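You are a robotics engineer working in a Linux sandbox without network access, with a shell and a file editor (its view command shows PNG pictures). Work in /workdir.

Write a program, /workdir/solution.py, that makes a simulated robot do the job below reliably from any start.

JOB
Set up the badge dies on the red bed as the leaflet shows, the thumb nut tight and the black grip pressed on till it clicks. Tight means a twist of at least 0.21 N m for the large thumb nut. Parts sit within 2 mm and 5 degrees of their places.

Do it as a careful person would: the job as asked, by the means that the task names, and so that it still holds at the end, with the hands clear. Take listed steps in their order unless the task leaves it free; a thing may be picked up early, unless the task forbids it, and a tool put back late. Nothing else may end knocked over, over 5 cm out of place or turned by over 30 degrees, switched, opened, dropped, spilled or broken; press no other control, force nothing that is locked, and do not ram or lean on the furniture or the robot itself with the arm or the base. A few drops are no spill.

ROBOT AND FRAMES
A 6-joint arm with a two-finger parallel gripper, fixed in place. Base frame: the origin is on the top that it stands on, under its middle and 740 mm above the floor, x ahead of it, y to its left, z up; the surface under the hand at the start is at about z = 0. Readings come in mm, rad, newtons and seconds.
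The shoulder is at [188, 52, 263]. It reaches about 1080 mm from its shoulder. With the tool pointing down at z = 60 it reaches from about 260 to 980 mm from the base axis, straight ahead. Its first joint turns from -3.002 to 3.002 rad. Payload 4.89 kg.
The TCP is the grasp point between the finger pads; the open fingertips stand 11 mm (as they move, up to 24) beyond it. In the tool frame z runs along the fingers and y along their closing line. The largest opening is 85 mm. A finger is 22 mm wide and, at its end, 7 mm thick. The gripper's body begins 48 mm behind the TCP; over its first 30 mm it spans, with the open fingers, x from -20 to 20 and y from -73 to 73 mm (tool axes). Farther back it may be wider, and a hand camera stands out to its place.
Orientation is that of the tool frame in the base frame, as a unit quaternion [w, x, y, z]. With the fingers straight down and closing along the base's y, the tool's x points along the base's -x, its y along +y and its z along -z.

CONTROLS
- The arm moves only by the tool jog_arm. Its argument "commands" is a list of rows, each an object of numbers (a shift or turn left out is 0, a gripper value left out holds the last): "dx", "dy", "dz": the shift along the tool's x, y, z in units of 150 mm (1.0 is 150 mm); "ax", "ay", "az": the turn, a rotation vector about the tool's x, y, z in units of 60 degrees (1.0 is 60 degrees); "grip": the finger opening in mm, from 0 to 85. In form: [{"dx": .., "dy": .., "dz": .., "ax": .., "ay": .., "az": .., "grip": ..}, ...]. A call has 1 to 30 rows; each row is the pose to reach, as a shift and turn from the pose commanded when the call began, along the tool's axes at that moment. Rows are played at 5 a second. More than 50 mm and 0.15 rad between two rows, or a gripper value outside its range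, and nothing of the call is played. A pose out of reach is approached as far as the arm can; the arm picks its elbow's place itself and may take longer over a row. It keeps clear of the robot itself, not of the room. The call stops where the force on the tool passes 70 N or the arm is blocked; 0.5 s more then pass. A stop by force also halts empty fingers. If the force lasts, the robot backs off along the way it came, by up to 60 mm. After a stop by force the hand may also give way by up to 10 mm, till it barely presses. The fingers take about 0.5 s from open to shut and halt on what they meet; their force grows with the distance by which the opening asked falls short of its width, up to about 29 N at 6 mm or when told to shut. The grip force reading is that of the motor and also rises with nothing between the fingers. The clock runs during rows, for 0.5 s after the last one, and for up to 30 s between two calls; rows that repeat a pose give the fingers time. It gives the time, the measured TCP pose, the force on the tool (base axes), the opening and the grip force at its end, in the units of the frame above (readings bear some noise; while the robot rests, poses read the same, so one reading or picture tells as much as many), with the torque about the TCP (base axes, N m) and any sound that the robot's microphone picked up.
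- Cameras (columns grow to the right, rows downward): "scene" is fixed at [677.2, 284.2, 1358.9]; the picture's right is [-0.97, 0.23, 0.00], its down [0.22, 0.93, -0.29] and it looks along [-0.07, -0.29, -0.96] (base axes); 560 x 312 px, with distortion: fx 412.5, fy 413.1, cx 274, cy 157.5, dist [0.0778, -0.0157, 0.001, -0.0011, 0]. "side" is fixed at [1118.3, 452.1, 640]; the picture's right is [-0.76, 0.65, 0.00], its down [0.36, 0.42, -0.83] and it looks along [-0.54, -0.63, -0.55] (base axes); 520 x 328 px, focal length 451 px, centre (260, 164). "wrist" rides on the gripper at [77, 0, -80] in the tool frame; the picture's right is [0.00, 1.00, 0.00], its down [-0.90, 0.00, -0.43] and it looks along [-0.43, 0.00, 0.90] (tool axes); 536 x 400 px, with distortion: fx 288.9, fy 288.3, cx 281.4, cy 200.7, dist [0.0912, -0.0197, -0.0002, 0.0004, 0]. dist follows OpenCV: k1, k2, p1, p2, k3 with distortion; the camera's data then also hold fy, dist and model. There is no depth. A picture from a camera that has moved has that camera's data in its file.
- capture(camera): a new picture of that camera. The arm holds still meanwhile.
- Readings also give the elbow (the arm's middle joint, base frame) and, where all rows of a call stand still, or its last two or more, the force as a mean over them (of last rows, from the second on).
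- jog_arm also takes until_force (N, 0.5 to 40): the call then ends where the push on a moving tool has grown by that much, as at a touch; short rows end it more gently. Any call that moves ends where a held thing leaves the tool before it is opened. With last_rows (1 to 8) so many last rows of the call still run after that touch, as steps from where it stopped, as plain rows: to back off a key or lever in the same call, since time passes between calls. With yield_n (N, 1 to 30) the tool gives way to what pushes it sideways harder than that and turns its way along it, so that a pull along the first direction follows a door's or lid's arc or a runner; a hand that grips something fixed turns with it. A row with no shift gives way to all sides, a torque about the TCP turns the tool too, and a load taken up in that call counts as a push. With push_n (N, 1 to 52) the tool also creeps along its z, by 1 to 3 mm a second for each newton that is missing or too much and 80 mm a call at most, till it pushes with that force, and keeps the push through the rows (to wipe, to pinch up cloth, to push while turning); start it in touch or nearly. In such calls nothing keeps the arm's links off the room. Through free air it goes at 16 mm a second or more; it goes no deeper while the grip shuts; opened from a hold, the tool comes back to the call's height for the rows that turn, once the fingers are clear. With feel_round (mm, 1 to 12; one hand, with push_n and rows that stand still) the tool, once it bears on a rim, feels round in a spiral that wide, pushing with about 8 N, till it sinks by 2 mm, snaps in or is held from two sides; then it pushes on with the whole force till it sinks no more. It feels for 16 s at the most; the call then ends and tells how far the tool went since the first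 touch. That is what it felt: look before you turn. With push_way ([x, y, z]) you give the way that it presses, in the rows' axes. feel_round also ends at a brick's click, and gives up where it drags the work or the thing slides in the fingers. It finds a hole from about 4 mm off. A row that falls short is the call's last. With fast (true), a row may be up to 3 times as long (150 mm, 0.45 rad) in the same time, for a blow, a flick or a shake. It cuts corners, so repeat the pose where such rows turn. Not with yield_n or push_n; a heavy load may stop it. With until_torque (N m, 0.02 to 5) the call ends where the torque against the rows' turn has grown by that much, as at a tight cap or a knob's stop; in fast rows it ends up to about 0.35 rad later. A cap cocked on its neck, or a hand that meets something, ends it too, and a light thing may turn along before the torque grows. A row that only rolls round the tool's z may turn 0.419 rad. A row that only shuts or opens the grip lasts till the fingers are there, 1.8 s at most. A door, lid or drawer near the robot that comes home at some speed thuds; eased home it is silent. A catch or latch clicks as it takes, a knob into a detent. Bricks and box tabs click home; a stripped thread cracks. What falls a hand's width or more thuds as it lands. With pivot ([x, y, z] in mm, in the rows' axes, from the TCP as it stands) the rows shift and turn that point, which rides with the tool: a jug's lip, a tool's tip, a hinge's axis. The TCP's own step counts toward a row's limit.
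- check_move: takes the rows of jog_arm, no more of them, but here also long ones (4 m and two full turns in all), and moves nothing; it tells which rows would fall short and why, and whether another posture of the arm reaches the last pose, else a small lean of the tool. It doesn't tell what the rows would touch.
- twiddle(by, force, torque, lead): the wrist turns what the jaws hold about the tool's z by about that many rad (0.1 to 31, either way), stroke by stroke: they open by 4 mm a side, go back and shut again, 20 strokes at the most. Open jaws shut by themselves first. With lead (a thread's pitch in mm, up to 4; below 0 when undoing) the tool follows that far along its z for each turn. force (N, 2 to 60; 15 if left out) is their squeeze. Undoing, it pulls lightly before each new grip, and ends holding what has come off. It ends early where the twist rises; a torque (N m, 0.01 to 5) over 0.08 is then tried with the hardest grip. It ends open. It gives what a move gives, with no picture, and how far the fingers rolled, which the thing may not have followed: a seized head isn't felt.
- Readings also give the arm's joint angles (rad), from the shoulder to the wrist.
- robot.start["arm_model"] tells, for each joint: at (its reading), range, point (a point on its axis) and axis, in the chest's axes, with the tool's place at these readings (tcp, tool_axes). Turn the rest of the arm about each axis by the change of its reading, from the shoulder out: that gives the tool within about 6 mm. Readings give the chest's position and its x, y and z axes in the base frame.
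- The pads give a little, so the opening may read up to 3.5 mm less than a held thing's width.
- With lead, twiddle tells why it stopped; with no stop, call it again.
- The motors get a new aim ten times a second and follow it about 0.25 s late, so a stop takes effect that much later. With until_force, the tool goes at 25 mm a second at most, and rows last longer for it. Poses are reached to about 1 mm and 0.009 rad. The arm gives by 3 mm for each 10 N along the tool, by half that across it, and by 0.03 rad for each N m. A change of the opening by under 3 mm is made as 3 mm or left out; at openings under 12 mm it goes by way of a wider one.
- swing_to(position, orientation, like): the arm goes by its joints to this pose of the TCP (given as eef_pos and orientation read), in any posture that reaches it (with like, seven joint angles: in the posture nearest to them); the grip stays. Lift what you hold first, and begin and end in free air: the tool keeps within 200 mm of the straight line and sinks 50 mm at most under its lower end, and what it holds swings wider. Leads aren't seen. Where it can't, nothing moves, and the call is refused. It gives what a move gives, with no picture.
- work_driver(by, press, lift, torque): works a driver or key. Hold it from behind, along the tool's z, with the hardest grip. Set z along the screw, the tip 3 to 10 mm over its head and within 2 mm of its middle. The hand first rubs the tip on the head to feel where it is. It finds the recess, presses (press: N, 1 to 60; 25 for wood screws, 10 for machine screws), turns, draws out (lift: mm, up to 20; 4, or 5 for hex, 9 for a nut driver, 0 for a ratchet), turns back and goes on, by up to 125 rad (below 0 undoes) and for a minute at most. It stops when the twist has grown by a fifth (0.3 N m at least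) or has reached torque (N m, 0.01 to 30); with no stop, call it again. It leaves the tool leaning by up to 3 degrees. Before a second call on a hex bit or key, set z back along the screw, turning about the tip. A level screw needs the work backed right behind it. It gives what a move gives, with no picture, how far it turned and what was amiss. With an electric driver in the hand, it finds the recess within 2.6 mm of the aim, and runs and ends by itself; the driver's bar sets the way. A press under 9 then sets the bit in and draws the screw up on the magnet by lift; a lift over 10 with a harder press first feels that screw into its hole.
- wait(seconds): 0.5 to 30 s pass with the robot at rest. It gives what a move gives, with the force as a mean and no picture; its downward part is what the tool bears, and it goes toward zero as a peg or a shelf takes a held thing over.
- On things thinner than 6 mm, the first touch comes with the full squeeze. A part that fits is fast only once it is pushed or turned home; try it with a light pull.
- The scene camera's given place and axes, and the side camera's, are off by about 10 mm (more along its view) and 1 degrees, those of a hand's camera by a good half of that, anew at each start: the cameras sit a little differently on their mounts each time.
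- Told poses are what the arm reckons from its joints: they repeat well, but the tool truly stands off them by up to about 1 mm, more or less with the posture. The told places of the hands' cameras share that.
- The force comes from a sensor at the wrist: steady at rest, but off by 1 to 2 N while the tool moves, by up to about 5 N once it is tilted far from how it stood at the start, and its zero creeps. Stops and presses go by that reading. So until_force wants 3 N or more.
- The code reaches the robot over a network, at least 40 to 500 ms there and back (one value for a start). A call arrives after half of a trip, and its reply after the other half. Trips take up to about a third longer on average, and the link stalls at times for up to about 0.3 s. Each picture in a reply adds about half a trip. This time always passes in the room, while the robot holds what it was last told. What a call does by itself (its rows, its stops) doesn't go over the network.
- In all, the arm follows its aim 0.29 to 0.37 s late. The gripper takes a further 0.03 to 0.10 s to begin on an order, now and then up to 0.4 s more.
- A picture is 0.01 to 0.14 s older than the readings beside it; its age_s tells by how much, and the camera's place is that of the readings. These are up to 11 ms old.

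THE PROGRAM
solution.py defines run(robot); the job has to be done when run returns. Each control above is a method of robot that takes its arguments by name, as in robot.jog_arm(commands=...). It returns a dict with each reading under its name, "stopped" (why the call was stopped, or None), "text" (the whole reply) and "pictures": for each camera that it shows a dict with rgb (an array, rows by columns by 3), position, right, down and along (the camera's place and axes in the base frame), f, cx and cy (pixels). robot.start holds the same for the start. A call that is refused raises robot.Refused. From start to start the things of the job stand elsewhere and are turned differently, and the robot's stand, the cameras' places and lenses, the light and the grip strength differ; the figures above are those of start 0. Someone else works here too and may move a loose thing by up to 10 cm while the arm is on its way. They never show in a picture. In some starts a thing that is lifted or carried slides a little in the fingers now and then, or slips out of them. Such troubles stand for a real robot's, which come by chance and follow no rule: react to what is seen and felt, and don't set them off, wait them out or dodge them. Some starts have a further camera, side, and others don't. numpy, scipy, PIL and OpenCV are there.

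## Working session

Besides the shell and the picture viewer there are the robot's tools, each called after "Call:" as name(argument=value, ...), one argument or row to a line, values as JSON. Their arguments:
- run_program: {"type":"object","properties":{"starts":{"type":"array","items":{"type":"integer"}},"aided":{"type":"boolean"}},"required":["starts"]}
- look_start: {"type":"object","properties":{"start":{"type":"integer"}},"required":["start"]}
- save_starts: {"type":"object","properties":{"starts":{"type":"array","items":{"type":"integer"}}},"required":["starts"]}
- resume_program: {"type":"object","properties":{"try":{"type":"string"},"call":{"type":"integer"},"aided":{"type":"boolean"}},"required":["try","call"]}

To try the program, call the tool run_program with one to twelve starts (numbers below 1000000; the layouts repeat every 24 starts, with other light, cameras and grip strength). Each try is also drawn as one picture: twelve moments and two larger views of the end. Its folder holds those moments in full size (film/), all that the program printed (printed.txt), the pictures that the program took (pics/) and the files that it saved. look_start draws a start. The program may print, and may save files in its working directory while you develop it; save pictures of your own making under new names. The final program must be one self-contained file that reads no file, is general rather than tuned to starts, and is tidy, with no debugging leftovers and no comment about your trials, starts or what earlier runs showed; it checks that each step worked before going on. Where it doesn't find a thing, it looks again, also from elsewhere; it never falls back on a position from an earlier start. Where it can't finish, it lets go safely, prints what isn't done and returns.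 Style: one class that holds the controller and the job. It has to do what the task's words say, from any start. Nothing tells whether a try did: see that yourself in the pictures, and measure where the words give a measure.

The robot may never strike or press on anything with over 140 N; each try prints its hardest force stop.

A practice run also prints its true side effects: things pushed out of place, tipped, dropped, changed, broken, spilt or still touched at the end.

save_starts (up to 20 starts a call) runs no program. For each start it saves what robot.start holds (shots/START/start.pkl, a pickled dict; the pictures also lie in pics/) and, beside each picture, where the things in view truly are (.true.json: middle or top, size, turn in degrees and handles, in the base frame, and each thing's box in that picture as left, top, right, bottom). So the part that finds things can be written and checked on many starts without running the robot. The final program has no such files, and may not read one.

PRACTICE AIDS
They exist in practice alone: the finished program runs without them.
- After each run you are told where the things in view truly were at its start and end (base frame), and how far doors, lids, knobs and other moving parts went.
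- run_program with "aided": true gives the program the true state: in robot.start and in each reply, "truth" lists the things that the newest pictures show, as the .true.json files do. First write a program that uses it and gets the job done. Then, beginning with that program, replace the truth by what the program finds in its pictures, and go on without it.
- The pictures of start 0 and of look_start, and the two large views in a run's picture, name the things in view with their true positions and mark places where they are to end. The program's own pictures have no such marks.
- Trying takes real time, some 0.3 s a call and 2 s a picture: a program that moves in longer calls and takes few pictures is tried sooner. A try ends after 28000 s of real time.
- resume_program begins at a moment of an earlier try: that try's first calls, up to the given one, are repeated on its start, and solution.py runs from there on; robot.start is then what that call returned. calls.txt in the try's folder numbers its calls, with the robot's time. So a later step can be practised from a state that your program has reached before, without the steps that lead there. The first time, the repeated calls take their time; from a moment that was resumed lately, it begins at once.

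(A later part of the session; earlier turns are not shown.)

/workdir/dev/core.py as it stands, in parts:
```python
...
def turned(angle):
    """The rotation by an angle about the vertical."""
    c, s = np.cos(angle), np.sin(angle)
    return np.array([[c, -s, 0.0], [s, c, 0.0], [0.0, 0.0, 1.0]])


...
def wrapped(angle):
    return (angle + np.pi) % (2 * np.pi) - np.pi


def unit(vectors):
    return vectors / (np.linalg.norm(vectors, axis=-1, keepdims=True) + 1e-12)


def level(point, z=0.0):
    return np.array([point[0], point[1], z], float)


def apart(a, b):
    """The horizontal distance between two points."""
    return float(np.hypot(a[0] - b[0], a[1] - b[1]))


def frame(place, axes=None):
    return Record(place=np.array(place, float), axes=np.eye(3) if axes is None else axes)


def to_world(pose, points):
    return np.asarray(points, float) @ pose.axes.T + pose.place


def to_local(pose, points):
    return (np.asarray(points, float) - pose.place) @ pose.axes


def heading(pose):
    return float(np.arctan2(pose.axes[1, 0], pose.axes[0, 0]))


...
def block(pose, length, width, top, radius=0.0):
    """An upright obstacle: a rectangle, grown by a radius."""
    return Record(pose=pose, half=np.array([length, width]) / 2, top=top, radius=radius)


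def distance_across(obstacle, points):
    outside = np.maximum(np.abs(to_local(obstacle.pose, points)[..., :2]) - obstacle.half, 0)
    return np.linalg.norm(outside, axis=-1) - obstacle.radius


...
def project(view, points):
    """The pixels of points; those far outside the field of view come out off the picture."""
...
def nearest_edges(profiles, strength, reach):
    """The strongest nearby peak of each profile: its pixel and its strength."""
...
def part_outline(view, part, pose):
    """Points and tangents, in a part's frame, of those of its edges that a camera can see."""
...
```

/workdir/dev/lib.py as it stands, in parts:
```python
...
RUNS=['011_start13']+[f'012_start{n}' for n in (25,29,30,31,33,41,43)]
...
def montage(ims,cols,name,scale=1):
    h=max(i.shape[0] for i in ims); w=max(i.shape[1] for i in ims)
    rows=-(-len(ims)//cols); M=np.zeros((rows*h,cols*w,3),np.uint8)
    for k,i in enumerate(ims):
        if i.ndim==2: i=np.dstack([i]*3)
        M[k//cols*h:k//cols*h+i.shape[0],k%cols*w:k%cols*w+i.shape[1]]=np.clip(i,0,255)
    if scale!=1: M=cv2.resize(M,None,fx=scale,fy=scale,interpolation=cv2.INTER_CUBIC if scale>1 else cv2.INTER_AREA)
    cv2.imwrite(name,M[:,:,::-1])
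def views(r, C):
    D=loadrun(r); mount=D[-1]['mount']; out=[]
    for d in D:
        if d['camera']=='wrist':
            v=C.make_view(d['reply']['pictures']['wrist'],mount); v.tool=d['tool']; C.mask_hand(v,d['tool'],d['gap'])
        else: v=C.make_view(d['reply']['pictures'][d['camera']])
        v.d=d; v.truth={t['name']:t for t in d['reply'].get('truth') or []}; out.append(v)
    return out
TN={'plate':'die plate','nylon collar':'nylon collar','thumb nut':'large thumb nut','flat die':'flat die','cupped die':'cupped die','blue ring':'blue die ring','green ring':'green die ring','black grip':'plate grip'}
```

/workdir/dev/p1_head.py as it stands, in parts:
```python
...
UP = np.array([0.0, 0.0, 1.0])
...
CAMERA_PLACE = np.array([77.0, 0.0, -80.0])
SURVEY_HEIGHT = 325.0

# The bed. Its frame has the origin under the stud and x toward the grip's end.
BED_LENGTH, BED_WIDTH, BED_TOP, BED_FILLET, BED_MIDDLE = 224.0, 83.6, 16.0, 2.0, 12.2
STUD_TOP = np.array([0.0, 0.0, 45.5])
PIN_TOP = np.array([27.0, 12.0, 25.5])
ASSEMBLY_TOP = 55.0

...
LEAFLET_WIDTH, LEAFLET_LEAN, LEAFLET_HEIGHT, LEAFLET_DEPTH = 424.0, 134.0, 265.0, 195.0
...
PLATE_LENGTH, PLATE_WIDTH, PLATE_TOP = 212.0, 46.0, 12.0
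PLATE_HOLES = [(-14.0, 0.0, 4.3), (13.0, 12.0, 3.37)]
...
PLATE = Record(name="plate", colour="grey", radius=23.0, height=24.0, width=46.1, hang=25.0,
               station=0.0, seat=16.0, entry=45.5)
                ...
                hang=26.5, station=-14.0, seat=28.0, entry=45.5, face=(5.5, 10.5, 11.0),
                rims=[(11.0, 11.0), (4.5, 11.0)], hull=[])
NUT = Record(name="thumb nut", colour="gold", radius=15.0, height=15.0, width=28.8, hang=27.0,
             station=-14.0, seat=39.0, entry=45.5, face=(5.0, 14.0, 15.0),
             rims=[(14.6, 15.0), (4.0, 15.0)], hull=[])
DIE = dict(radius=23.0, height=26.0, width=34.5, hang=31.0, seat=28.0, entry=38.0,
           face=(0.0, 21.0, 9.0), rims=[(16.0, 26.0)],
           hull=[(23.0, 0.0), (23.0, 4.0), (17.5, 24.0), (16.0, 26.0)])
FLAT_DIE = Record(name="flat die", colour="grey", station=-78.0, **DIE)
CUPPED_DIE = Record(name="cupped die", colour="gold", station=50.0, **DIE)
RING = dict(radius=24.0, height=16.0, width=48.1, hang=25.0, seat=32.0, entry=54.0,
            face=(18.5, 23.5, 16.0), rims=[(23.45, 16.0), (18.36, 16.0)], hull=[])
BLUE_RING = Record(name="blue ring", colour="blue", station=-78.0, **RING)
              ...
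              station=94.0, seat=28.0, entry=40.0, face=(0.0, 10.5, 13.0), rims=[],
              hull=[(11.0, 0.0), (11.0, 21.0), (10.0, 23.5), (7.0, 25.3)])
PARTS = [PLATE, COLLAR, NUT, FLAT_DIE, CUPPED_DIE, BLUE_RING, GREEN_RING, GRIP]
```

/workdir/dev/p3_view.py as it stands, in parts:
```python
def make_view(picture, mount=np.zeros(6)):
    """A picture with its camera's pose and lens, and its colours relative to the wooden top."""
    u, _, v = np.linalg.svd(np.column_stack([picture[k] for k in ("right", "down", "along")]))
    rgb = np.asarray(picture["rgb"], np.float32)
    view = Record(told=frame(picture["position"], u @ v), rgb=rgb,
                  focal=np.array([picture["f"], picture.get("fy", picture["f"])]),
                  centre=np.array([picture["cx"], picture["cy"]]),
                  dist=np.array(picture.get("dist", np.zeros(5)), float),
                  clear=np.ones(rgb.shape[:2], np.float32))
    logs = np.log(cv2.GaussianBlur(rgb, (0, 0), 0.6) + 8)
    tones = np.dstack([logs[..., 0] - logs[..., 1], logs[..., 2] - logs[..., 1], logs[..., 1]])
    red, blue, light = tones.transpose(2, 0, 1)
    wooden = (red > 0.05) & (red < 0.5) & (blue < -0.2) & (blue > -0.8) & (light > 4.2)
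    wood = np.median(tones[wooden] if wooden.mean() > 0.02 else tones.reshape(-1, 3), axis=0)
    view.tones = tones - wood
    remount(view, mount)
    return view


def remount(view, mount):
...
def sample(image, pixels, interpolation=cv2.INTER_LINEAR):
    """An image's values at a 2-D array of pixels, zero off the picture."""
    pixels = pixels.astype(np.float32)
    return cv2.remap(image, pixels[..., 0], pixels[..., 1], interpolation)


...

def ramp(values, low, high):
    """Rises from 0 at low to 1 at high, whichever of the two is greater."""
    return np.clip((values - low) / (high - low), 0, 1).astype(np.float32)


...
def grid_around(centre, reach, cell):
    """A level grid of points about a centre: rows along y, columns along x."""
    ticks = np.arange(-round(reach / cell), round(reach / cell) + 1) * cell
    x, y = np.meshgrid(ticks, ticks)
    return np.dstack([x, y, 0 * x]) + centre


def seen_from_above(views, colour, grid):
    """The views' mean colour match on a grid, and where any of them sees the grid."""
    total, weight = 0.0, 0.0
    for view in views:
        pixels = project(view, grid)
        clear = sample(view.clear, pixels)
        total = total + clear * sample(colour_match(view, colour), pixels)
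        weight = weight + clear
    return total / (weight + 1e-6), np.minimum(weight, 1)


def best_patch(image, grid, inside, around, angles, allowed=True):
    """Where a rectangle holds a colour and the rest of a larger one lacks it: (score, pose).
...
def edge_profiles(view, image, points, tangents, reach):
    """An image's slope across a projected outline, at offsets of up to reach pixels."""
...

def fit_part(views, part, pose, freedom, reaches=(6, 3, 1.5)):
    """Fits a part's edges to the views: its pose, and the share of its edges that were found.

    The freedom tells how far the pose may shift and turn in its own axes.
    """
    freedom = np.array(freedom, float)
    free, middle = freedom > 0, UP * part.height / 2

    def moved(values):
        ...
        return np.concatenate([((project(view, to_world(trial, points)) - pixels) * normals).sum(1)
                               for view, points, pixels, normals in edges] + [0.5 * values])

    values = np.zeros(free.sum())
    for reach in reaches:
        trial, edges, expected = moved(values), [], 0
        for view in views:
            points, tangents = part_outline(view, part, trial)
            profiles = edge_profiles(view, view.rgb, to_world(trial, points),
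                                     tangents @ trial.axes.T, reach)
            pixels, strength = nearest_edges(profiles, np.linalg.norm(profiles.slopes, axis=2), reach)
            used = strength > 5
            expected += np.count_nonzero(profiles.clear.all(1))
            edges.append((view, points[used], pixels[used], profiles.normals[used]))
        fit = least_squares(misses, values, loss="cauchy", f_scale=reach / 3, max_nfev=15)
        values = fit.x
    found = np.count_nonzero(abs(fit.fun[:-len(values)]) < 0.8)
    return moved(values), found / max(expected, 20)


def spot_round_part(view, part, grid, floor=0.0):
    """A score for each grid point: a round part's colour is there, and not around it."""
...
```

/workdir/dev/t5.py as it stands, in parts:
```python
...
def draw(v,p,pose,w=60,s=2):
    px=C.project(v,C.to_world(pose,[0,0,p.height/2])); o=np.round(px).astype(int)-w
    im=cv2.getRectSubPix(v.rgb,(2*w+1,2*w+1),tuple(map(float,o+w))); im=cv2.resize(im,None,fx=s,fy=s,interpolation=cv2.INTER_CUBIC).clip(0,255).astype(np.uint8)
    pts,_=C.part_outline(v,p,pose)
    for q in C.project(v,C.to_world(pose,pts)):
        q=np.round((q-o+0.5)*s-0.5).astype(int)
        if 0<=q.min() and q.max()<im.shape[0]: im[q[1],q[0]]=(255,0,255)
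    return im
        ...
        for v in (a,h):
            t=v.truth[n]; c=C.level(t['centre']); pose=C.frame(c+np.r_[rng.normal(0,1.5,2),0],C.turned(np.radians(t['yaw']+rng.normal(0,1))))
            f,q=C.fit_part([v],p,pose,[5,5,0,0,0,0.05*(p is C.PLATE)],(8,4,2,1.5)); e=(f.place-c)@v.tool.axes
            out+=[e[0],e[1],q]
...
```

View /workdir/dev/a.png

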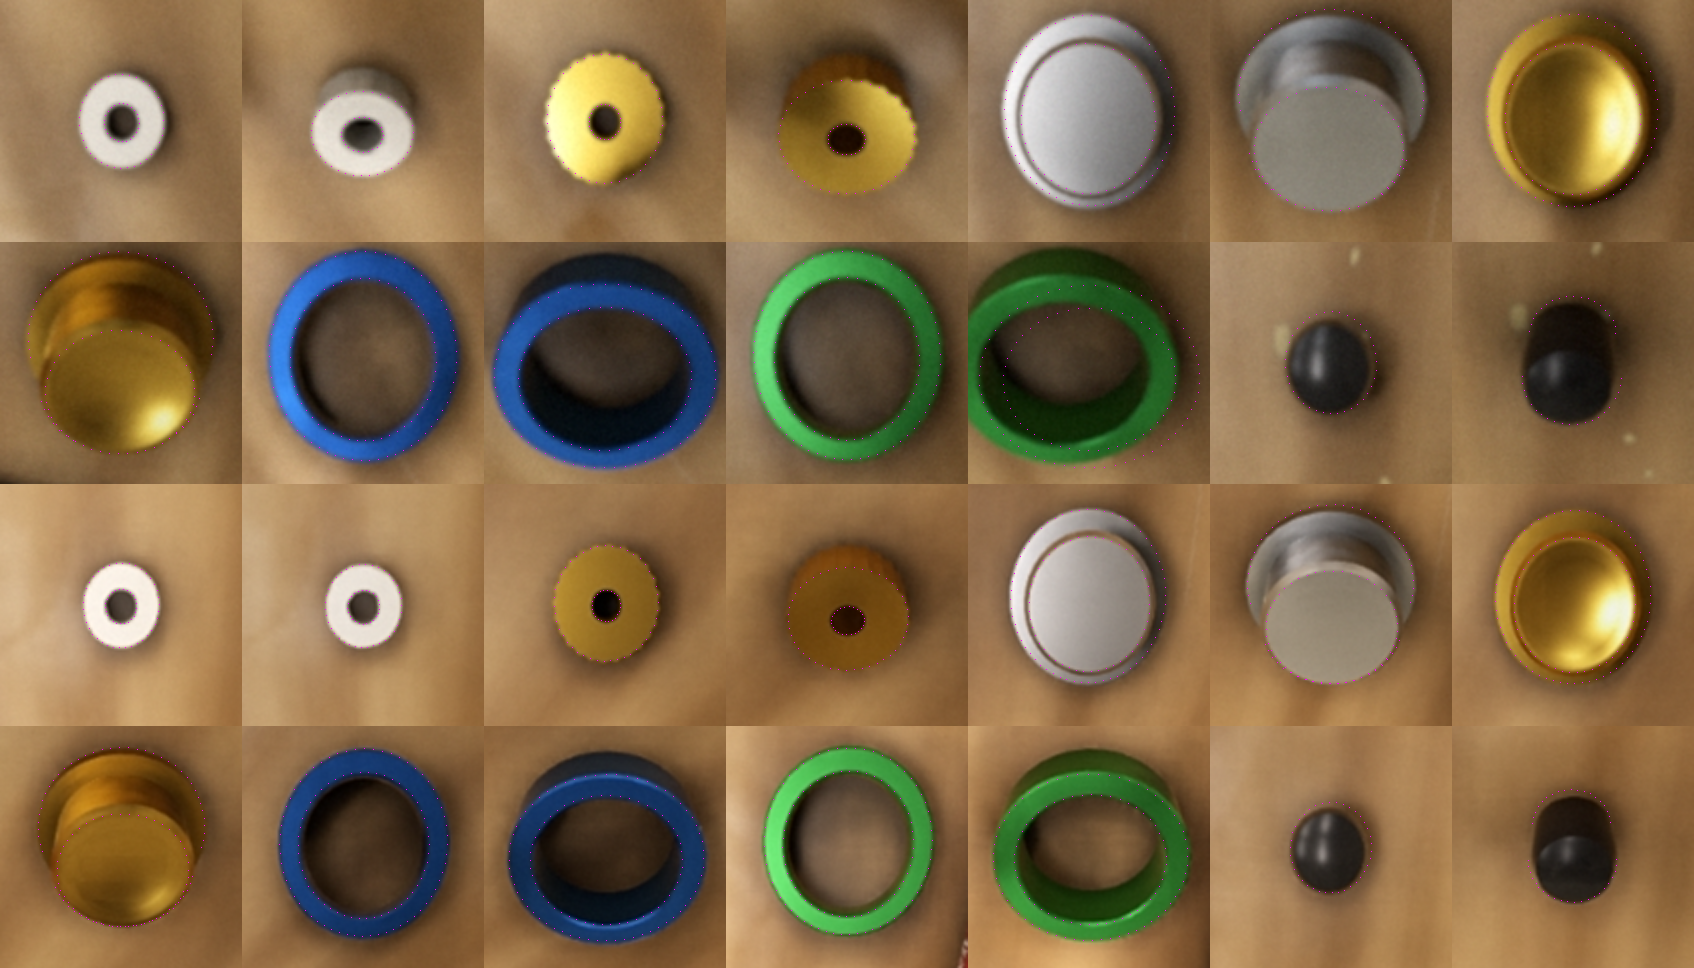

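```bash
cd /workdir/dev; python3 - <<'E'
s=open('p3_view.py').read()
s=s.replace('''    view.tones = tones - wood
''','''    view.tones = tones - wood
    # Edges are sought in an image that plays down mere shadows on the wood.
    relative = rgb / np.exp(wood[2] + np.float32([wood[0], 0, wood[1]]))
    view.ink = relative @ np.float32([[10, 70, -25], [10, -70, -25], [10, 0, 50]])
''')
s=s.replace("edge_profiles(view, view.rgb, to_world(trial","edge_profiles(view, view.ink, to_world(trial").replace("used = strength > 5","used = strength > 2.5")
open('p3_view.py','w').write(s)
E
cat p1_head.py p2_geom.py p3_view.py p4_motion.py > core.py
sed -i 's/rng.normal(0,1.5,2)/rng.normal(0,0.8,2)/; s/(8,4,2,1.5)/(5,3,1.5)/' t5.py; python3 t5.py
cat > t6.py <<'E'
from lib import *
import core as C
# mean rectified pictures -> radial profiles
VV=[views(r,C) for r in RUNS]
ims=[]
for p in (C.FLAT_DIE,C.CUPPED_DIE,C.GRIP,C.BLUE_RING,C.NUT,C.COLLAR):
  for V in VV[:4]:
    n=TN[p.name]; h=[v for v in V if v.d['tag']=='hover '+n][0]
    c=C.level(h.truth[n]['centre']); f,q=C.fit_part([h],p,C.frame(c),[5,5,0,0,0,0])
    import t5
    w=int(p.radius*2.3+12); im=t5.draw(h,p,f,w,5); ims.append(cv2.resize(im,(400,400),interpolation=cv2.INTER_AREA))
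montage(ims[:16],4,'a.png')
E
sed -i 's/im\[q\[1\],q\[0\]\]=(255,0,255)/cv2.circle(im,tuple(map(int,q)),s\/\/3,(255,0,255),-1)/' t5.py; python3 t6.py
```

```text
plate 
 mean [-0.45  0.03  0.98 -0.53  0.11  0.87 -0.18 -0.01  0.54] 
 std  [0.65 0.48 0.04 0.46 0.7  0.12 0.22 0.35 0.27] minq [0.87 0.63]
nylon collar 
 mean [ 0.13  0.34  0.99  0.03  0.25  0.92 -0.08  0.03 -0.1 ] 
 std  [0.2  0.7  0.03 0.27 0.81 0.06 0.19 0.31 0.64] minq [0.92 0.81]
thumb nut 
 mean [ 0.02  0.07  0.97 -0.41  0.02  0.87 -0.4   0.04  0.73] 
 std  [0.59 0.65 0.05 0.64 0.55 0.06 0.29 0.45 0.35] minq [0.86 0.8 ]
flat die 
 mean [ 0.12 -0.07  0.86 -0.46 -0.05  0.75 -0.45 -0.02  0.65] 
 std  [0.42 0.79 0.08 0.38 0.79 0.11 0.32 0.32 0.41] minq [0.65 0.48]
cupped die 
 mean [-0.02  0.2   0.79 -0.58  0.38  0.77 -0.84  0.02  0.96] 
 std  [0.39 0.87 0.06 0.37 0.61 0.05 0.33 0.37 0.35] minq [0.7  0.72]
blue ring 
 mean [ 0.04 -0.1   0.91  0.2   0.18  0.69  0.17  0.06 -0.11] 
 std  [0.25 0.55 0.09 0.37 0.6  0.13 0.44 0.44 0.43] minq [0.76 0.49]
green ring 
 mean [-0.06  0.09  0.89 -0.02  0.21  0.63  0.04  0.12  0.25] 
 std  [0.46 0.82 0.05 0.25 0.67 0.13 0.28 0.51 0.37] minq [0.84 0.47]
black grip 
 mean [ 0.44  0.09  0.5   0.5  -0.18  0.47  0.06 -0.27 -1.76] 
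 std  [0.76 0.83 0.1  0.49 0.48 0.08 0.82 0.79 1.96] minq [0.33 0.37]
per run
[[-0.17  0.82  0.85 -0.17  0.25  0.75 -0.   -0.57 -0.56]
 [ 0.22 -0.48  0.87 -0.    0.37  0.74 -0.4   0.65  0.28]
 [ 0.74 -0.78  0.77  0.03 -0.78  0.68 -0.71 -0.    0.81]
 [ 0.21  0.73  0.86  0.3   0.42  0.69  0.12 -0.36 -0.31]
 [ 0.03 -0.35  0.88  0.02  0.01  0.78 -0.07  0.38  0.07]
 [-0.24 -0.05  0.88 -0.54 -0.28  0.79 -0.16 -0.09  0.17]
 [-0.24 -0.04  0.9  -0.39 -0.37  0.8  -0.31 -0.25  0.27]
 [-0.34  0.8   0.89 -0.51  1.3   0.75 -0.12  0.17  0.32]]
```

View /workdir/dev/a.png

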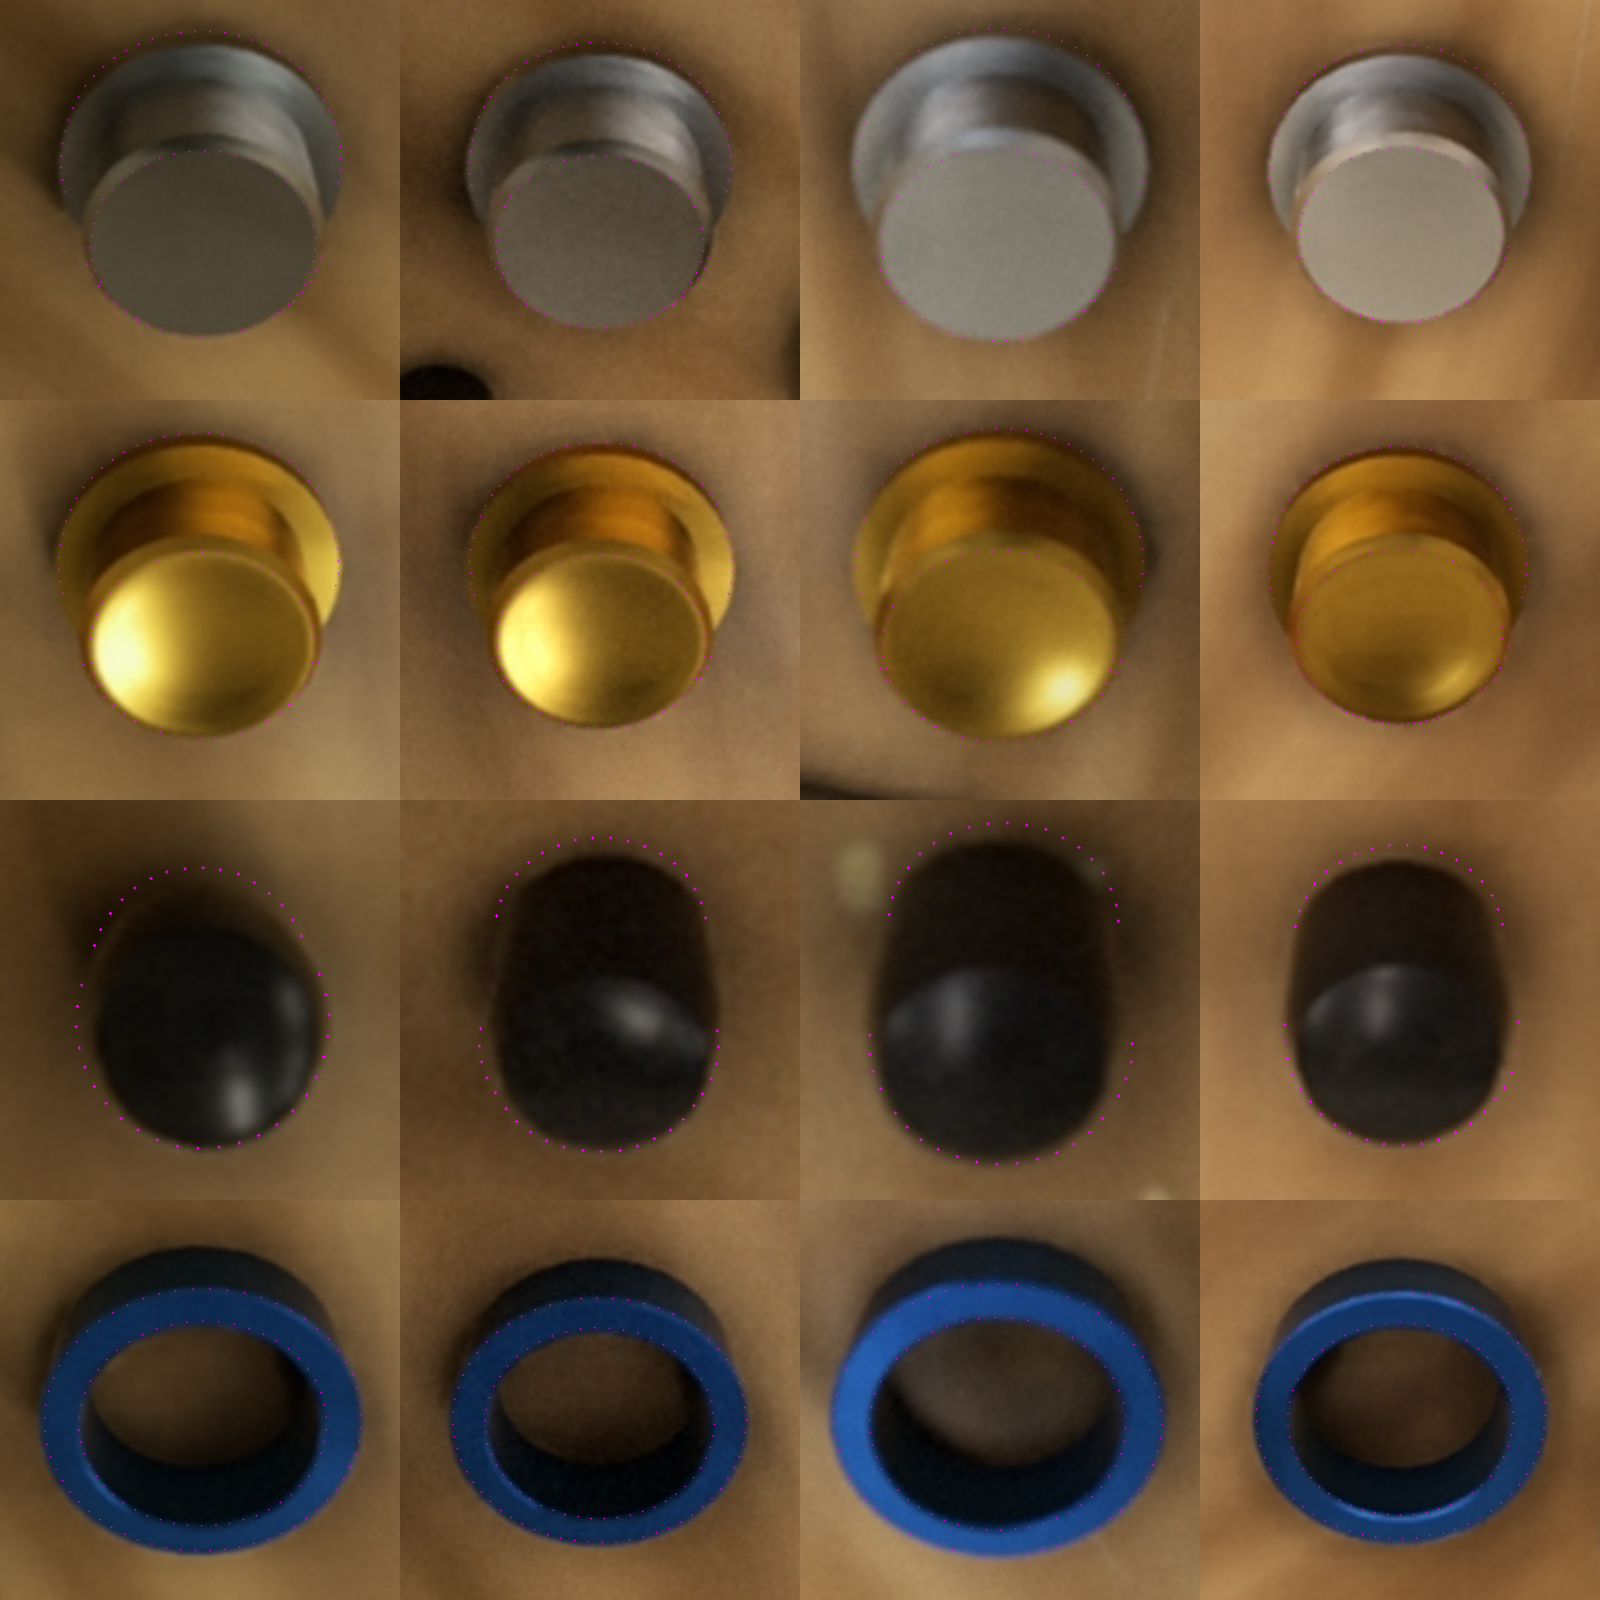

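```bash
cd /workdir/dev; cat > t7.py <<'E'
from lib import *
import core as C, copy
from scipy.optimize import least_squares
np.set_printoptions(precision=2,suppress=True,linewidth=170)
VV=[views(r,C) for r in RUNS]
def tune(p,build,x0):
    n=TN[p.name]; data=[]
    for V in VV:
        for v in V:
            if v.d['tag'] in('above '+n,'hover '+n): data.append([v,C.frame(C.level(v.truth[n]['centre']))])
    x=np.array(x0,float)
    for it in range(5):
        q=copy.copy(p); q.rims,q.hull=build(x); E=[]; sh=[]
        for d in data:
            d[1],s=C.fit_part([d[0]],q,d[1],[5,5,0,0,0,0],(4,2,1.5)); sh.append(s); v,pose=d
            pts,tan=C.part_outline(v,q,pose); pr=C.edge_profiles(v,v.ink,C.to_world(pose,pts),tan,2)
            px,st=C.nearest_edges(pr,np.linalg.norm(pr.slopes,axis=2),2); u=st>2.5
            circ=np.array(q.rims+q.hull); k=np.abs(np.c_[np.hypot(pts[:,0],pts[:,1]),pts[:,2]][:,None]-circ).sum(2).argmin(1)
            E.append((v,pose,C.unit(pts*[1,1,0])[u],k[u],px[u],pr.normals[u]))
        def f(y):
            a,b=build(y[:len(x)]); circ=np.array(a+b); sft=y[len(x):].reshape(-1,2); out=[]
            for (v,pose,o,k,px,nn),s in zip(E,sft):
                P=o*circ[k,:1]+C.UP*circ[k,1:]+pose.place+[s[0],s[1],0]
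                out.append(((C.project(v,P)-px)*nn).sum(1))
            return np.concatenate(out+[0.3*(y[:len(x)]-x0)])
        r=least_squares(f,np.r_[x,np.zeros(2*len(E))],loss='cauchy',f_scale=0.5); x=r.x[:len(x)]
    e=np.array([((d[1].place-C.level(d[0].truth[n]['centre']))@d[0].tool.axes)[:2] for d in data]).reshape(-1,4)
    print(p.name,x,'share',np.mean(sh).round(2),np.min(sh).round(2),'mean',e.mean(0),'std',e.std(0))
for p in (C.FLAT_DIE,C.CUPPED_DIE):
    tune(p,lambda x:([(x[0],26)],[(x[1],4),(x[2],x[3])]),[16,23,17.3,24])
    tune(p,lambda x:([(x[0],26)],[(x[1],4),(x[0],26)]),[16,23])
    tune(p,lambda x:([(x[0],26)],[(x[1],x[2]),(x[0],26)]),[16,23,2])
tune(C.GRIP,lambda x:([],[(x[0],0),(x[1],x[2])]),[10,10.3,22])
tune(C.GRIP,lambda x:([],[(x[0],0),(x[1],21),(7,x[2])]),[10,10.3,25])
tune(C.GRIP,lambda x:([(x[1],x[2])],[(x[0],0),(x[1],x[2])]),[10,10.3,22])
for p in (C.BLUE_RING,C.GREEN_RING): tune(p,lambda x:([(x[0],16),(x[1],16)],[]),[23.45,18.36])
for p in (C.BLUE_RING,C.GREEN_RING): tune(p,lambda x:([(x[0],16),(x[1],16)],[(x[2],0),(x[0],16)]),[23.45,18.36,23.5])
tune(C.NUT,lambda x:([(x[0],15),(x[1],15)],[]),[14.6,4])
tune(C.COLLAR,lambda x:([(x[0],11),(x[1],11)],[]),[11,4.5])
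E
time python3 t7.py
```

```text
flat die [16.06 23.26 16.06 25.88] share 0.86 0.71 mean [-0.   -0.08 -0.56 -0.05] std [0.42 0.8  0.4  0.8 ]
flat die [16.06 23.26] share 0.85 0.7 mean [-0.   -0.08 -0.52 -0.05] std [0.42 0.8  0.4  0.79]
flat die [16.06 23.13  5.79] share 0.94 0.67 mean [ 0.03 -0.09 -0.41 -0.05] std [0.4  0.8  0.37 0.79]
cupped die [16.01 23.29 16.31 25.66] share 0.76 0.57 mean [-0.07  0.25 -0.35  0.41] std [0.38 0.83 0.49 0.72]
cupped die [16.01 23.28] share 0.76 0.52 mean [-0.08  0.25 -0.36  0.47] std [0.37 0.83 0.49 0.77]
cupped die [16.02 23.43  2.64] share 0.78 0.55 mean [-0.15  0.26 -0.38  0.49] std [0.38 0.84 0.47 0.63]
black grip [10.75  9.96 21.37] share 0.83 0.62 mean [ 0.06 -0.25 -0.8  -0.02] std [0.44 0.69 0.63 0.67]
black grip [10.93  9.93 25.14] share 0.81 0.58 mean [-0.09 -0.2  -1.06 -0.04] std [0.43 0.62 0.66 0.66]
black grip [10.89  9.75 21.57] share 0.78 0.64 mean [-0.06 -0.34 -0.9  -0.03] std [0.44 0.72 0.64 0.64]
blue ring [23.56 18.18] share 0.89 0.7 mean [ 0.06 -0.08  0.25  0.19] std [0.25 0.58 0.22 0.62]
green ring [23.73 18.16] share 0.91 0.79 mean [-0.13  0.19  0.08  0.15] std [0.48 0.81 0.4  0.63]
blue ring [23.52 18.22 23.51] share 0.88 0.67 mean [ 0.03 -0.09  0.1   0.17] std [0.24 0.55 0.22 0.62]
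green ring [23.67 18.19 23.56] share 0.91 0.75 mean [-0.18  0.11 -0.02  0.15] std [0.49 0.8  0.38 0.64]
thumb nut [14.76  4.18] share 0.96 0.77 mean [ 0.03  0.05 -0.44 -0.03] std [0.61 0.67 0.65 0.52]
nylon collar [10.97  4.4 ] share 0.96 0.84 mean [0.14 0.33 0.04 0.25] std [0.2  0.7  0.26 0.8 ]
real	0m35.696s
user	0m56.503s
sys	0m1.825s
```

```bash
cd /workdir/dev; python3 - <<'E'
s=open('p1_head.py').read()
s=s.replace('''           face=(0.0, 21.0, 9.0), rims=[(16.0, 26.0)],
           hull=[(23.0, 0.0), (23.0, 4.0), (17.5, 24.0), (16.0, 26.0)])
FLAT_DIE = Record(name="flat die", colour="grey", station=-78.0, **DIE)
CUPPED_DIE = Record(name="cupped die", colour="gold", station=50.0, **DIE)''','''           face=(0.0, 21.0, 9.0), rims=[(16.0, 26.0)])
FLAT_DIE = Record(name="flat die", colour="grey", station=-78.0,
                  hull=[(23.1, 5.3), (16.0, 26.0)], **DIE)
CUPPED_DIE = Record(name="cupped die", colour="gold", station=50.0,
                    hull=[(23.4, 2.7), (16.0, 26.0)], **DIE)''')
s=s.replace("rims=[(23.45, 16.0), (18.36, 16.0)]","rims=[(23.6, 16.0), (18.2, 16.0)]")
s=s.replace("hull=[(11.0, 0.0), (11.0, 21.0), (10.0, 23.5), (7.0, 25.3)]","hull=[(10.8, 0.0), (10.0, 21.6)]")
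s=s.replace("rims=[(14.6, 15.0), (4.0, 15.0)]","rims=[(14.75, 15.0), (4.2, 15.0)]").replace("(4.5, 11.0)","(4.4, 11.0)")
s=s.replace('''SURVEY_HEIGHT = 325.0
''','''SURVEY_HEIGHT = 325.0
BACK_LEAN_LIMIT = 100.0

# The robot's stand: the middle and size of its foot, and the place and radius of its post.
STAND_MIDDLE, STAND_SIZE = (25.0, -38.0, 0.0), (300.0, 355.0, 105.0)
POST_PLACE, POST_RADIUS = (-70.0, -175.0, 0.0), 30.0
''')
open('p1_head.py','w').write(s)

s=open('p2_geom.py').read()
s+='''

def footprint(part, pose):
    if part is PLATE:
        return block(pose, PLATE_LENGTH, PLATE_WIDTH, pose.place[2] + part.height)
    return block(pose, 0, 0, pose.place[2] + part.height, part.radius)


def lattice(length, width, height):
    """Points that fill a box, which stands on the origin."""
    x, y, z = np.meshgrid(*[np.linspace(-0.5, 0.5, 15)] * 3)
    return np.column_stack([x.ravel() * length, y.ravel() * width, (z.ravel() + 0.5) * height])


def leaflet_points(leaflet):
    """Points that fill the leaflet and its stand."""
    x, y, z = (lattice(LEAFLET_WIDTH, 1, 1) + [0, 0.5, 0]).T
    return to_world(leaflet, np.column_stack([x, y * (1 - z) * LEAFLET_DEPTH + z * LEAFLET_LEAN,
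                                              z * LEAFLET_HEIGHT]))
'''
open('p2_geom.py','w').write(s)

s=open('p3_view.py').read()
s=s.replace('''def ramp(values''','''def mask_solid(view, points):
    """Marks what a convex solid, given by points that fill it, hides in a picture."""
    ahead = points[to_local(view, points)[:, 2] > 5]
    if len(ahead) > 2:
        cv2.fillConvexPoly(view.clear, cv2.convexHull(np.int32(project(view, ahead))), 0)


def ramp(values''')
s+='''

def ground_in_view(view):
    """A grid on the table that covers the nearer part of a picture."""
    height = view.place[2]
    ahead = level(view.axes[:, 2]) * min(height / max(-view.axes[2, 2], 0.3), 400)
    return grid_around(level(view.place) + ahead, min(1.15 * height, 450), np.clip(height / 190, 1, 2))


def round_candidates(view, part, grid, allowed):
    """The likeliest places of a round part in a view, as (score, part, pose)."""
    scores, found = spot_round_part(view, part, grid) * allowed, []
    for _ in range(3):
        index = np.unravel_index(scores.argmax(), scores.shape)
        if scores[index] < 0.35:
            break
        pose, share = fit_part([view], part, frame(grid[index]), SHIFT_ON_TABLE)
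        found.append((float(scores[index] * share), part, pose))
        scores = scores * (np.linalg.norm(grid - grid[index], axis=2) > 1.2 * part.radius)
    return found


def plate_candidates(views, grid, allowed):
    """The likeliest place of the plate in the views, as (score, part, pose)."""
    grid = grid[::2, ::2] + UP * PLATE_TOP
    grey, seen = seen_from_above(views, "grey", grid)
    half = np.array([PLATE_LENGTH, -PLATE_WIDTH, PLATE_WIDTH]) / 2
    score, pose = best_patch(grey + 0.35 * (1 - seen), grid, half, half + [12, -12, 12],
                             np.radians(np.arange(0, 180, 3)), allowed[::2, ::2])
    if score < 0.45:
        return []
    holes = np.array([[(x, y, PLATE_TOP) for x, y, _ in PLATE_HOLES]])
    pose, _ = fit_part(views, PLATE, frame(level(pose.place), pose.axes), SLIDE_ON_TABLE, (10, 5, 3))
    ways = [pose, frame(pose.place, pose.axes @ turned(np.pi))]
    pose = min(ways, key=lambda way: sum(
        sample(view.tones[..., 2], project(view, to_world(way, holes))).sum() for view in views))
    pose, share = fit_part(views, PLATE, pose, SLIDE_ON_TABLE)
    return [(1.0 + score * share, PLATE, pose)] if share > 0.45 else []


def without_overlaps(candidates, least):
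    """The best candidate for each part, no two of them in one place."""
    chosen = {}
    for score, part, pose in sorted(candidates, key=lambda candidate: -candidate[0]):
        free = all(distance_across(footprint(other, place), pose.place) > 0.6 * part.radius
                   for _, other, place in chosen.values())
        if score > least and part.name not in chosen and free:
            chosen[part.name] = (score, part, pose)
    return list(chosen.values())
'''
open('p3_view.py','w').write(s)
s=open('p1_head.py').read()
s+='''
# How far a fit may move a part: shifts along and turns about the part's own axes.
SHIFT_ON_TABLE = (5, 5, 0, 0, 0, 0)
SLIDE_ON_TABLE = (5, 5, 0, 0, 0, 0.05)
'''
open('p1_head.py','w').write(s)
E
cat p1_head.py p2_geom.py p3_view.py p4_motion.py > core.py
cat > t8.py <<'E'
from lib import *
import core as C, time
np.set_printoptions(precision=2,suppress=True,linewidth=170)
res={p.name:[] for p in C.PARTS}; fal={p.name:[0] for p in C.PARTS}
for r in RUNS:
    V=views(r,C); bed=V[-1].d['bed']; leaf=V[-1].d['leaflet']; t0=time.time()
    for v in V:
        if v.d['camera']!='wrist': continue
        C.mask_solid(v,C.leaflet_points(leaf)); C.mask_solid(v,C.lattice(*C.STAND_SIZE)+C.STAND_MIDDLE)
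        grid=C.ground_in_view(v)
        loc=C.to_local(bed,grid); ok=(abs(loc[...,0]-12)<560)&(abs(loc[...,1])<380)&~((abs(loc[...,0]-12)<135)&(abs(loc[...,1])<42))
        cands=C.plate_candidates([v],grid,ok)
        for p in C.PARTS[1:]: cands+=C.round_candidates(v,p,grid,ok)
        got=C.without_overlaps(cands,0.2)
        for s,p,pose in got:
            t=v.truth.get(TN[p.name]); d=C.apart(t['centre'],pose.place) if t else 999
            dy=abs(np.degrees(C.wrapped(C.heading(pose)-np.radians(t['yaw'])))) if t and p is C.PLATE else 0
            if d<6 and dy<4: res[p.name].append((s,d))
            else:
                fal[p.name].append(s)
                if s>0.35: print(r,v.d['call'],v.d['tag'],p.name,'false %.2f'%s,round(d),round(dy),pose.place.round(),[n for n,t in v.truth.items() if C.apart(pose.place,t['centre'])<max(t['size'])/2+15])
        for p in C.PARTS:
            t=v.truth.get(TN[p.name])
            if t:
                px=C.project(v,np.array(t['centre'])); vis=cv2.erode(v.clear,np.ones((31,31)))[int(np.clip(px[1],0,399)),int(np.clip(px[0],0,535))]>0
                if vis and (v.d['tag'].endswith(TN[p.name]) or v.place[2]>300 and abs(t['centre']-grid.mean((0,1)))[:2].max()<380) and not any(q is p and s>0.4 for s,q,_ in got): print(r,v.d['call'],v.d['tag'],'MISSED',p.name,[round(s,2) for s,q,_ in cands if q is p],px.round())
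    print(time.time()-t0)
for n,a in res.items():
    a=np.array(a); print(n,len(a),'score',np.percentile(a[:,0],[0,5,20,50]),'err',np.percentile(a[:,1],[50,90,100]),'false',np.sort(fal[n])[-4:])
E
time python3 t8.py
```

```text
011_start13 35 above flat die plate false 1.29 20 0 [ 479. -242.    0.] ['die plate']
011_start13 51 above plate grip MISSED black grip [0.28, 0.1] [288. 170.]
17.3824520111084
17.23860239982605
012_start29 7  MISSED black grip [0.4, 0.18, 0.22] [404. 239.]
012_start29 17  plate false 1.41 9 1 [616. -13.   0.] ['die plate', 'leaflet']
16.5572726726532
012_start30 20  black grip false 0.41 562 0 [ 361. -288.    0.] ['blue die ring']
012_start30 23 above die plate plate false 1.32 7 0 [ 285. -728.    0.] ['die plate']
16.755515336990356
17.859715461730957
17.199464082717896
012_start41 11  plate false 1.26 17 180 [ 572. -351.    0.] ['die plate', 'leaflet']
012_start41 54 above plate grip flat die false 0.35 350 0 [ 567. -365.    0.] ['die plate', 'leaflet']
17.84643840789795
012_start43 42 hover cupped die MISSED cupped die [0.26] [280. 230.]
16.59520983695984
plate 60 score [1.41 1.48 1.61 1.72] err [0.95 1.78 3.1 ] false [1.26 1.29 1.32 1.41]
nylon collar 54 score [0.52 0.78 0.86 0.95] err [0.93 1.96 3.17] false [0.  0.3]
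thumb nut 42 score [0.42 0.5  0.61 0.74] err [1.37 2.55 3.5 ] false [0.   0.3  0.32]
flat die 38 score [0.39 0.6  0.76 0.83] err [1.05 1.82 5.06] false [0.   0.23 0.35]
cupped die 52 score [0.22 0.35 0.68 0.76] err [1.09 2.76 5.87] false [0]
blue ring 46 score [0.41 0.67 0.76 0.88] err [1.05 2.09 3.61] false [0.   0.26]
green ring 48 score [0.51 0.69 0.86 0.95] err [0.91 1.99 2.77] false [0]
black grip 51 score [0.23 0.4  0.54 0.65] err [1.04 2.46 2.78] false [0.   0.41]
real	2m20.637s
user	2m19.873s
sys	0m2.273s
```

```bash
cd /workdir/dev; python3 - <<'E'
s=open('p3_view.py').read()
s=s.replace('''def fit_part(views''','''def best_shift(view, part, pose, shifts):
    """The shift of a pose that puts most of a part's outline on edges: (score, pose)."""
    points, tangents = part_outline(view, part, pose)
    pixels = project(view, to_world(pose, points))
    along = unit(project(view, to_world(pose, points + 0.3 * tangents)) - pixels)
    across = np.column_stack([-along[:, 1], along[:, 0]])
    pixels = project(view, to_world(pose, points)[None] + shifts[:, None])
    steps = np.linalg.norm(sample(view.ink, pixels + across) - sample(view.ink, pixels - across), axis=2)
    clear = sample(view.clear, pixels + 2 * across) * sample(view.clear, pixels - 2 * across)
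    scores = (clear * steps / (steps + 12) + 0.3 * (1 - clear)).mean(1)
    return float(scores.max()), frame(pose.place + shifts[scores.argmax()], pose.axes)


def fit_part(views''')
s=s.replace('''        pose, share = fit_part([view], part, frame(grid[index]), SHIFT_ON_TABLE)
''','''        _, pose = best_shift(view, part, frame(grid[index]), level_shifts(7))
        pose, share = fit_part([view], part, pose, SHIFT_ON_TABLE)
''')
s=s.replace("reaches=(6, 3, 1.5)","reaches=(3, 2, 1.5)")
a=s.index('    holes = np.array([[(x, y, PLATE_TOP)'); b=s.index('    return [(1.0 + score * share')
s=s[:a]+'''    pose, _ = fit_part(views, PLATE, frame(level(pose.place), pose.axes), SLIDE_ON_TABLE, (10, 5, 3))
    view = max(views, key=lambda view: sample(view.clear, project(
        view, to_world(pose, lattice(PLATE_LENGTH, PLATE_WIDTH, 0))[None])).sum())
    shifts = np.arange(-40, 40, 0.5)[:, None] * pose.axes[:, 0]
    _, pose = max((best_shift(view, PLATE, frame(pose.place, pose.axes @ turned(turn)), shifts)
                   for turn in (0, np.pi)), key=lambda option: option[0])
    pose, share = fit_part(views, PLATE, pose, SLIDE_ON_TABLE)
'''+s[b:]
s=s.replace('''def seen_from_above''','''def level_shifts(reach):
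    return grid_around(np.zeros(3), reach, 0.6).reshape(-1, 3)


def seen_from_above''')
open('p3_view.py','w').write(s)
E
cat p1_head.py p2_geom.py p3_view.py p4_motion.py > core.py; nproc; sed -i 's/    print(time.time()-t0)//' t8.py; time python3 t8.py
```

```text
2
012_start29 7  MISSED black grip [0.4, 0.23, 0.22] [404. 239.]
012_start30 20  black grip false 0.42 564 0 [ 358. -284.    0.] ['blue die ring']
012_start41 13  thumb nut false 0.37 8 0 [ 676. -119.    0.] ['large thumb nut']
012_start41 15  plate false 1.72 1 180 [ 585. -342.    0.] ['die plate', 'leaflet']
plate 63 score [1.42 1.49 1.6  1.71] err [0.92 1.8  3.11] false [0.   1.72]
nylon collar 54 score [0.52 0.78 0.87 0.95] err [0.93 1.95 3.15] false [0.   0.31]
thumb nut 43 score [0.34 0.46 0.61 0.74] err [1.36 2.59 3.53] false [0.   0.3  0.34 0.37]
flat die 39 score [0.37 0.61 0.77 0.83] err [1.06 1.99 3.32] false [0.24 0.25 0.26 0.29]
cupped die 52 score [0.47 0.56 0.71 0.79] err [0.99 2.45 4.42] false [0]
blue ring 47 score [0.41 0.65 0.78 0.88] err [1.07 2.07 3.64] false [0]
green ring 49 score [0.36 0.63 0.84 0.95] err [0.89 2.02 2.86] false [0]
black grip 50 score [0.4  0.46 0.58 0.65] err [1.04 2.44 2.75] false [0.   0.42]
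real	2m25.130s
user	2m25.087s
sys	0m2.091s
```

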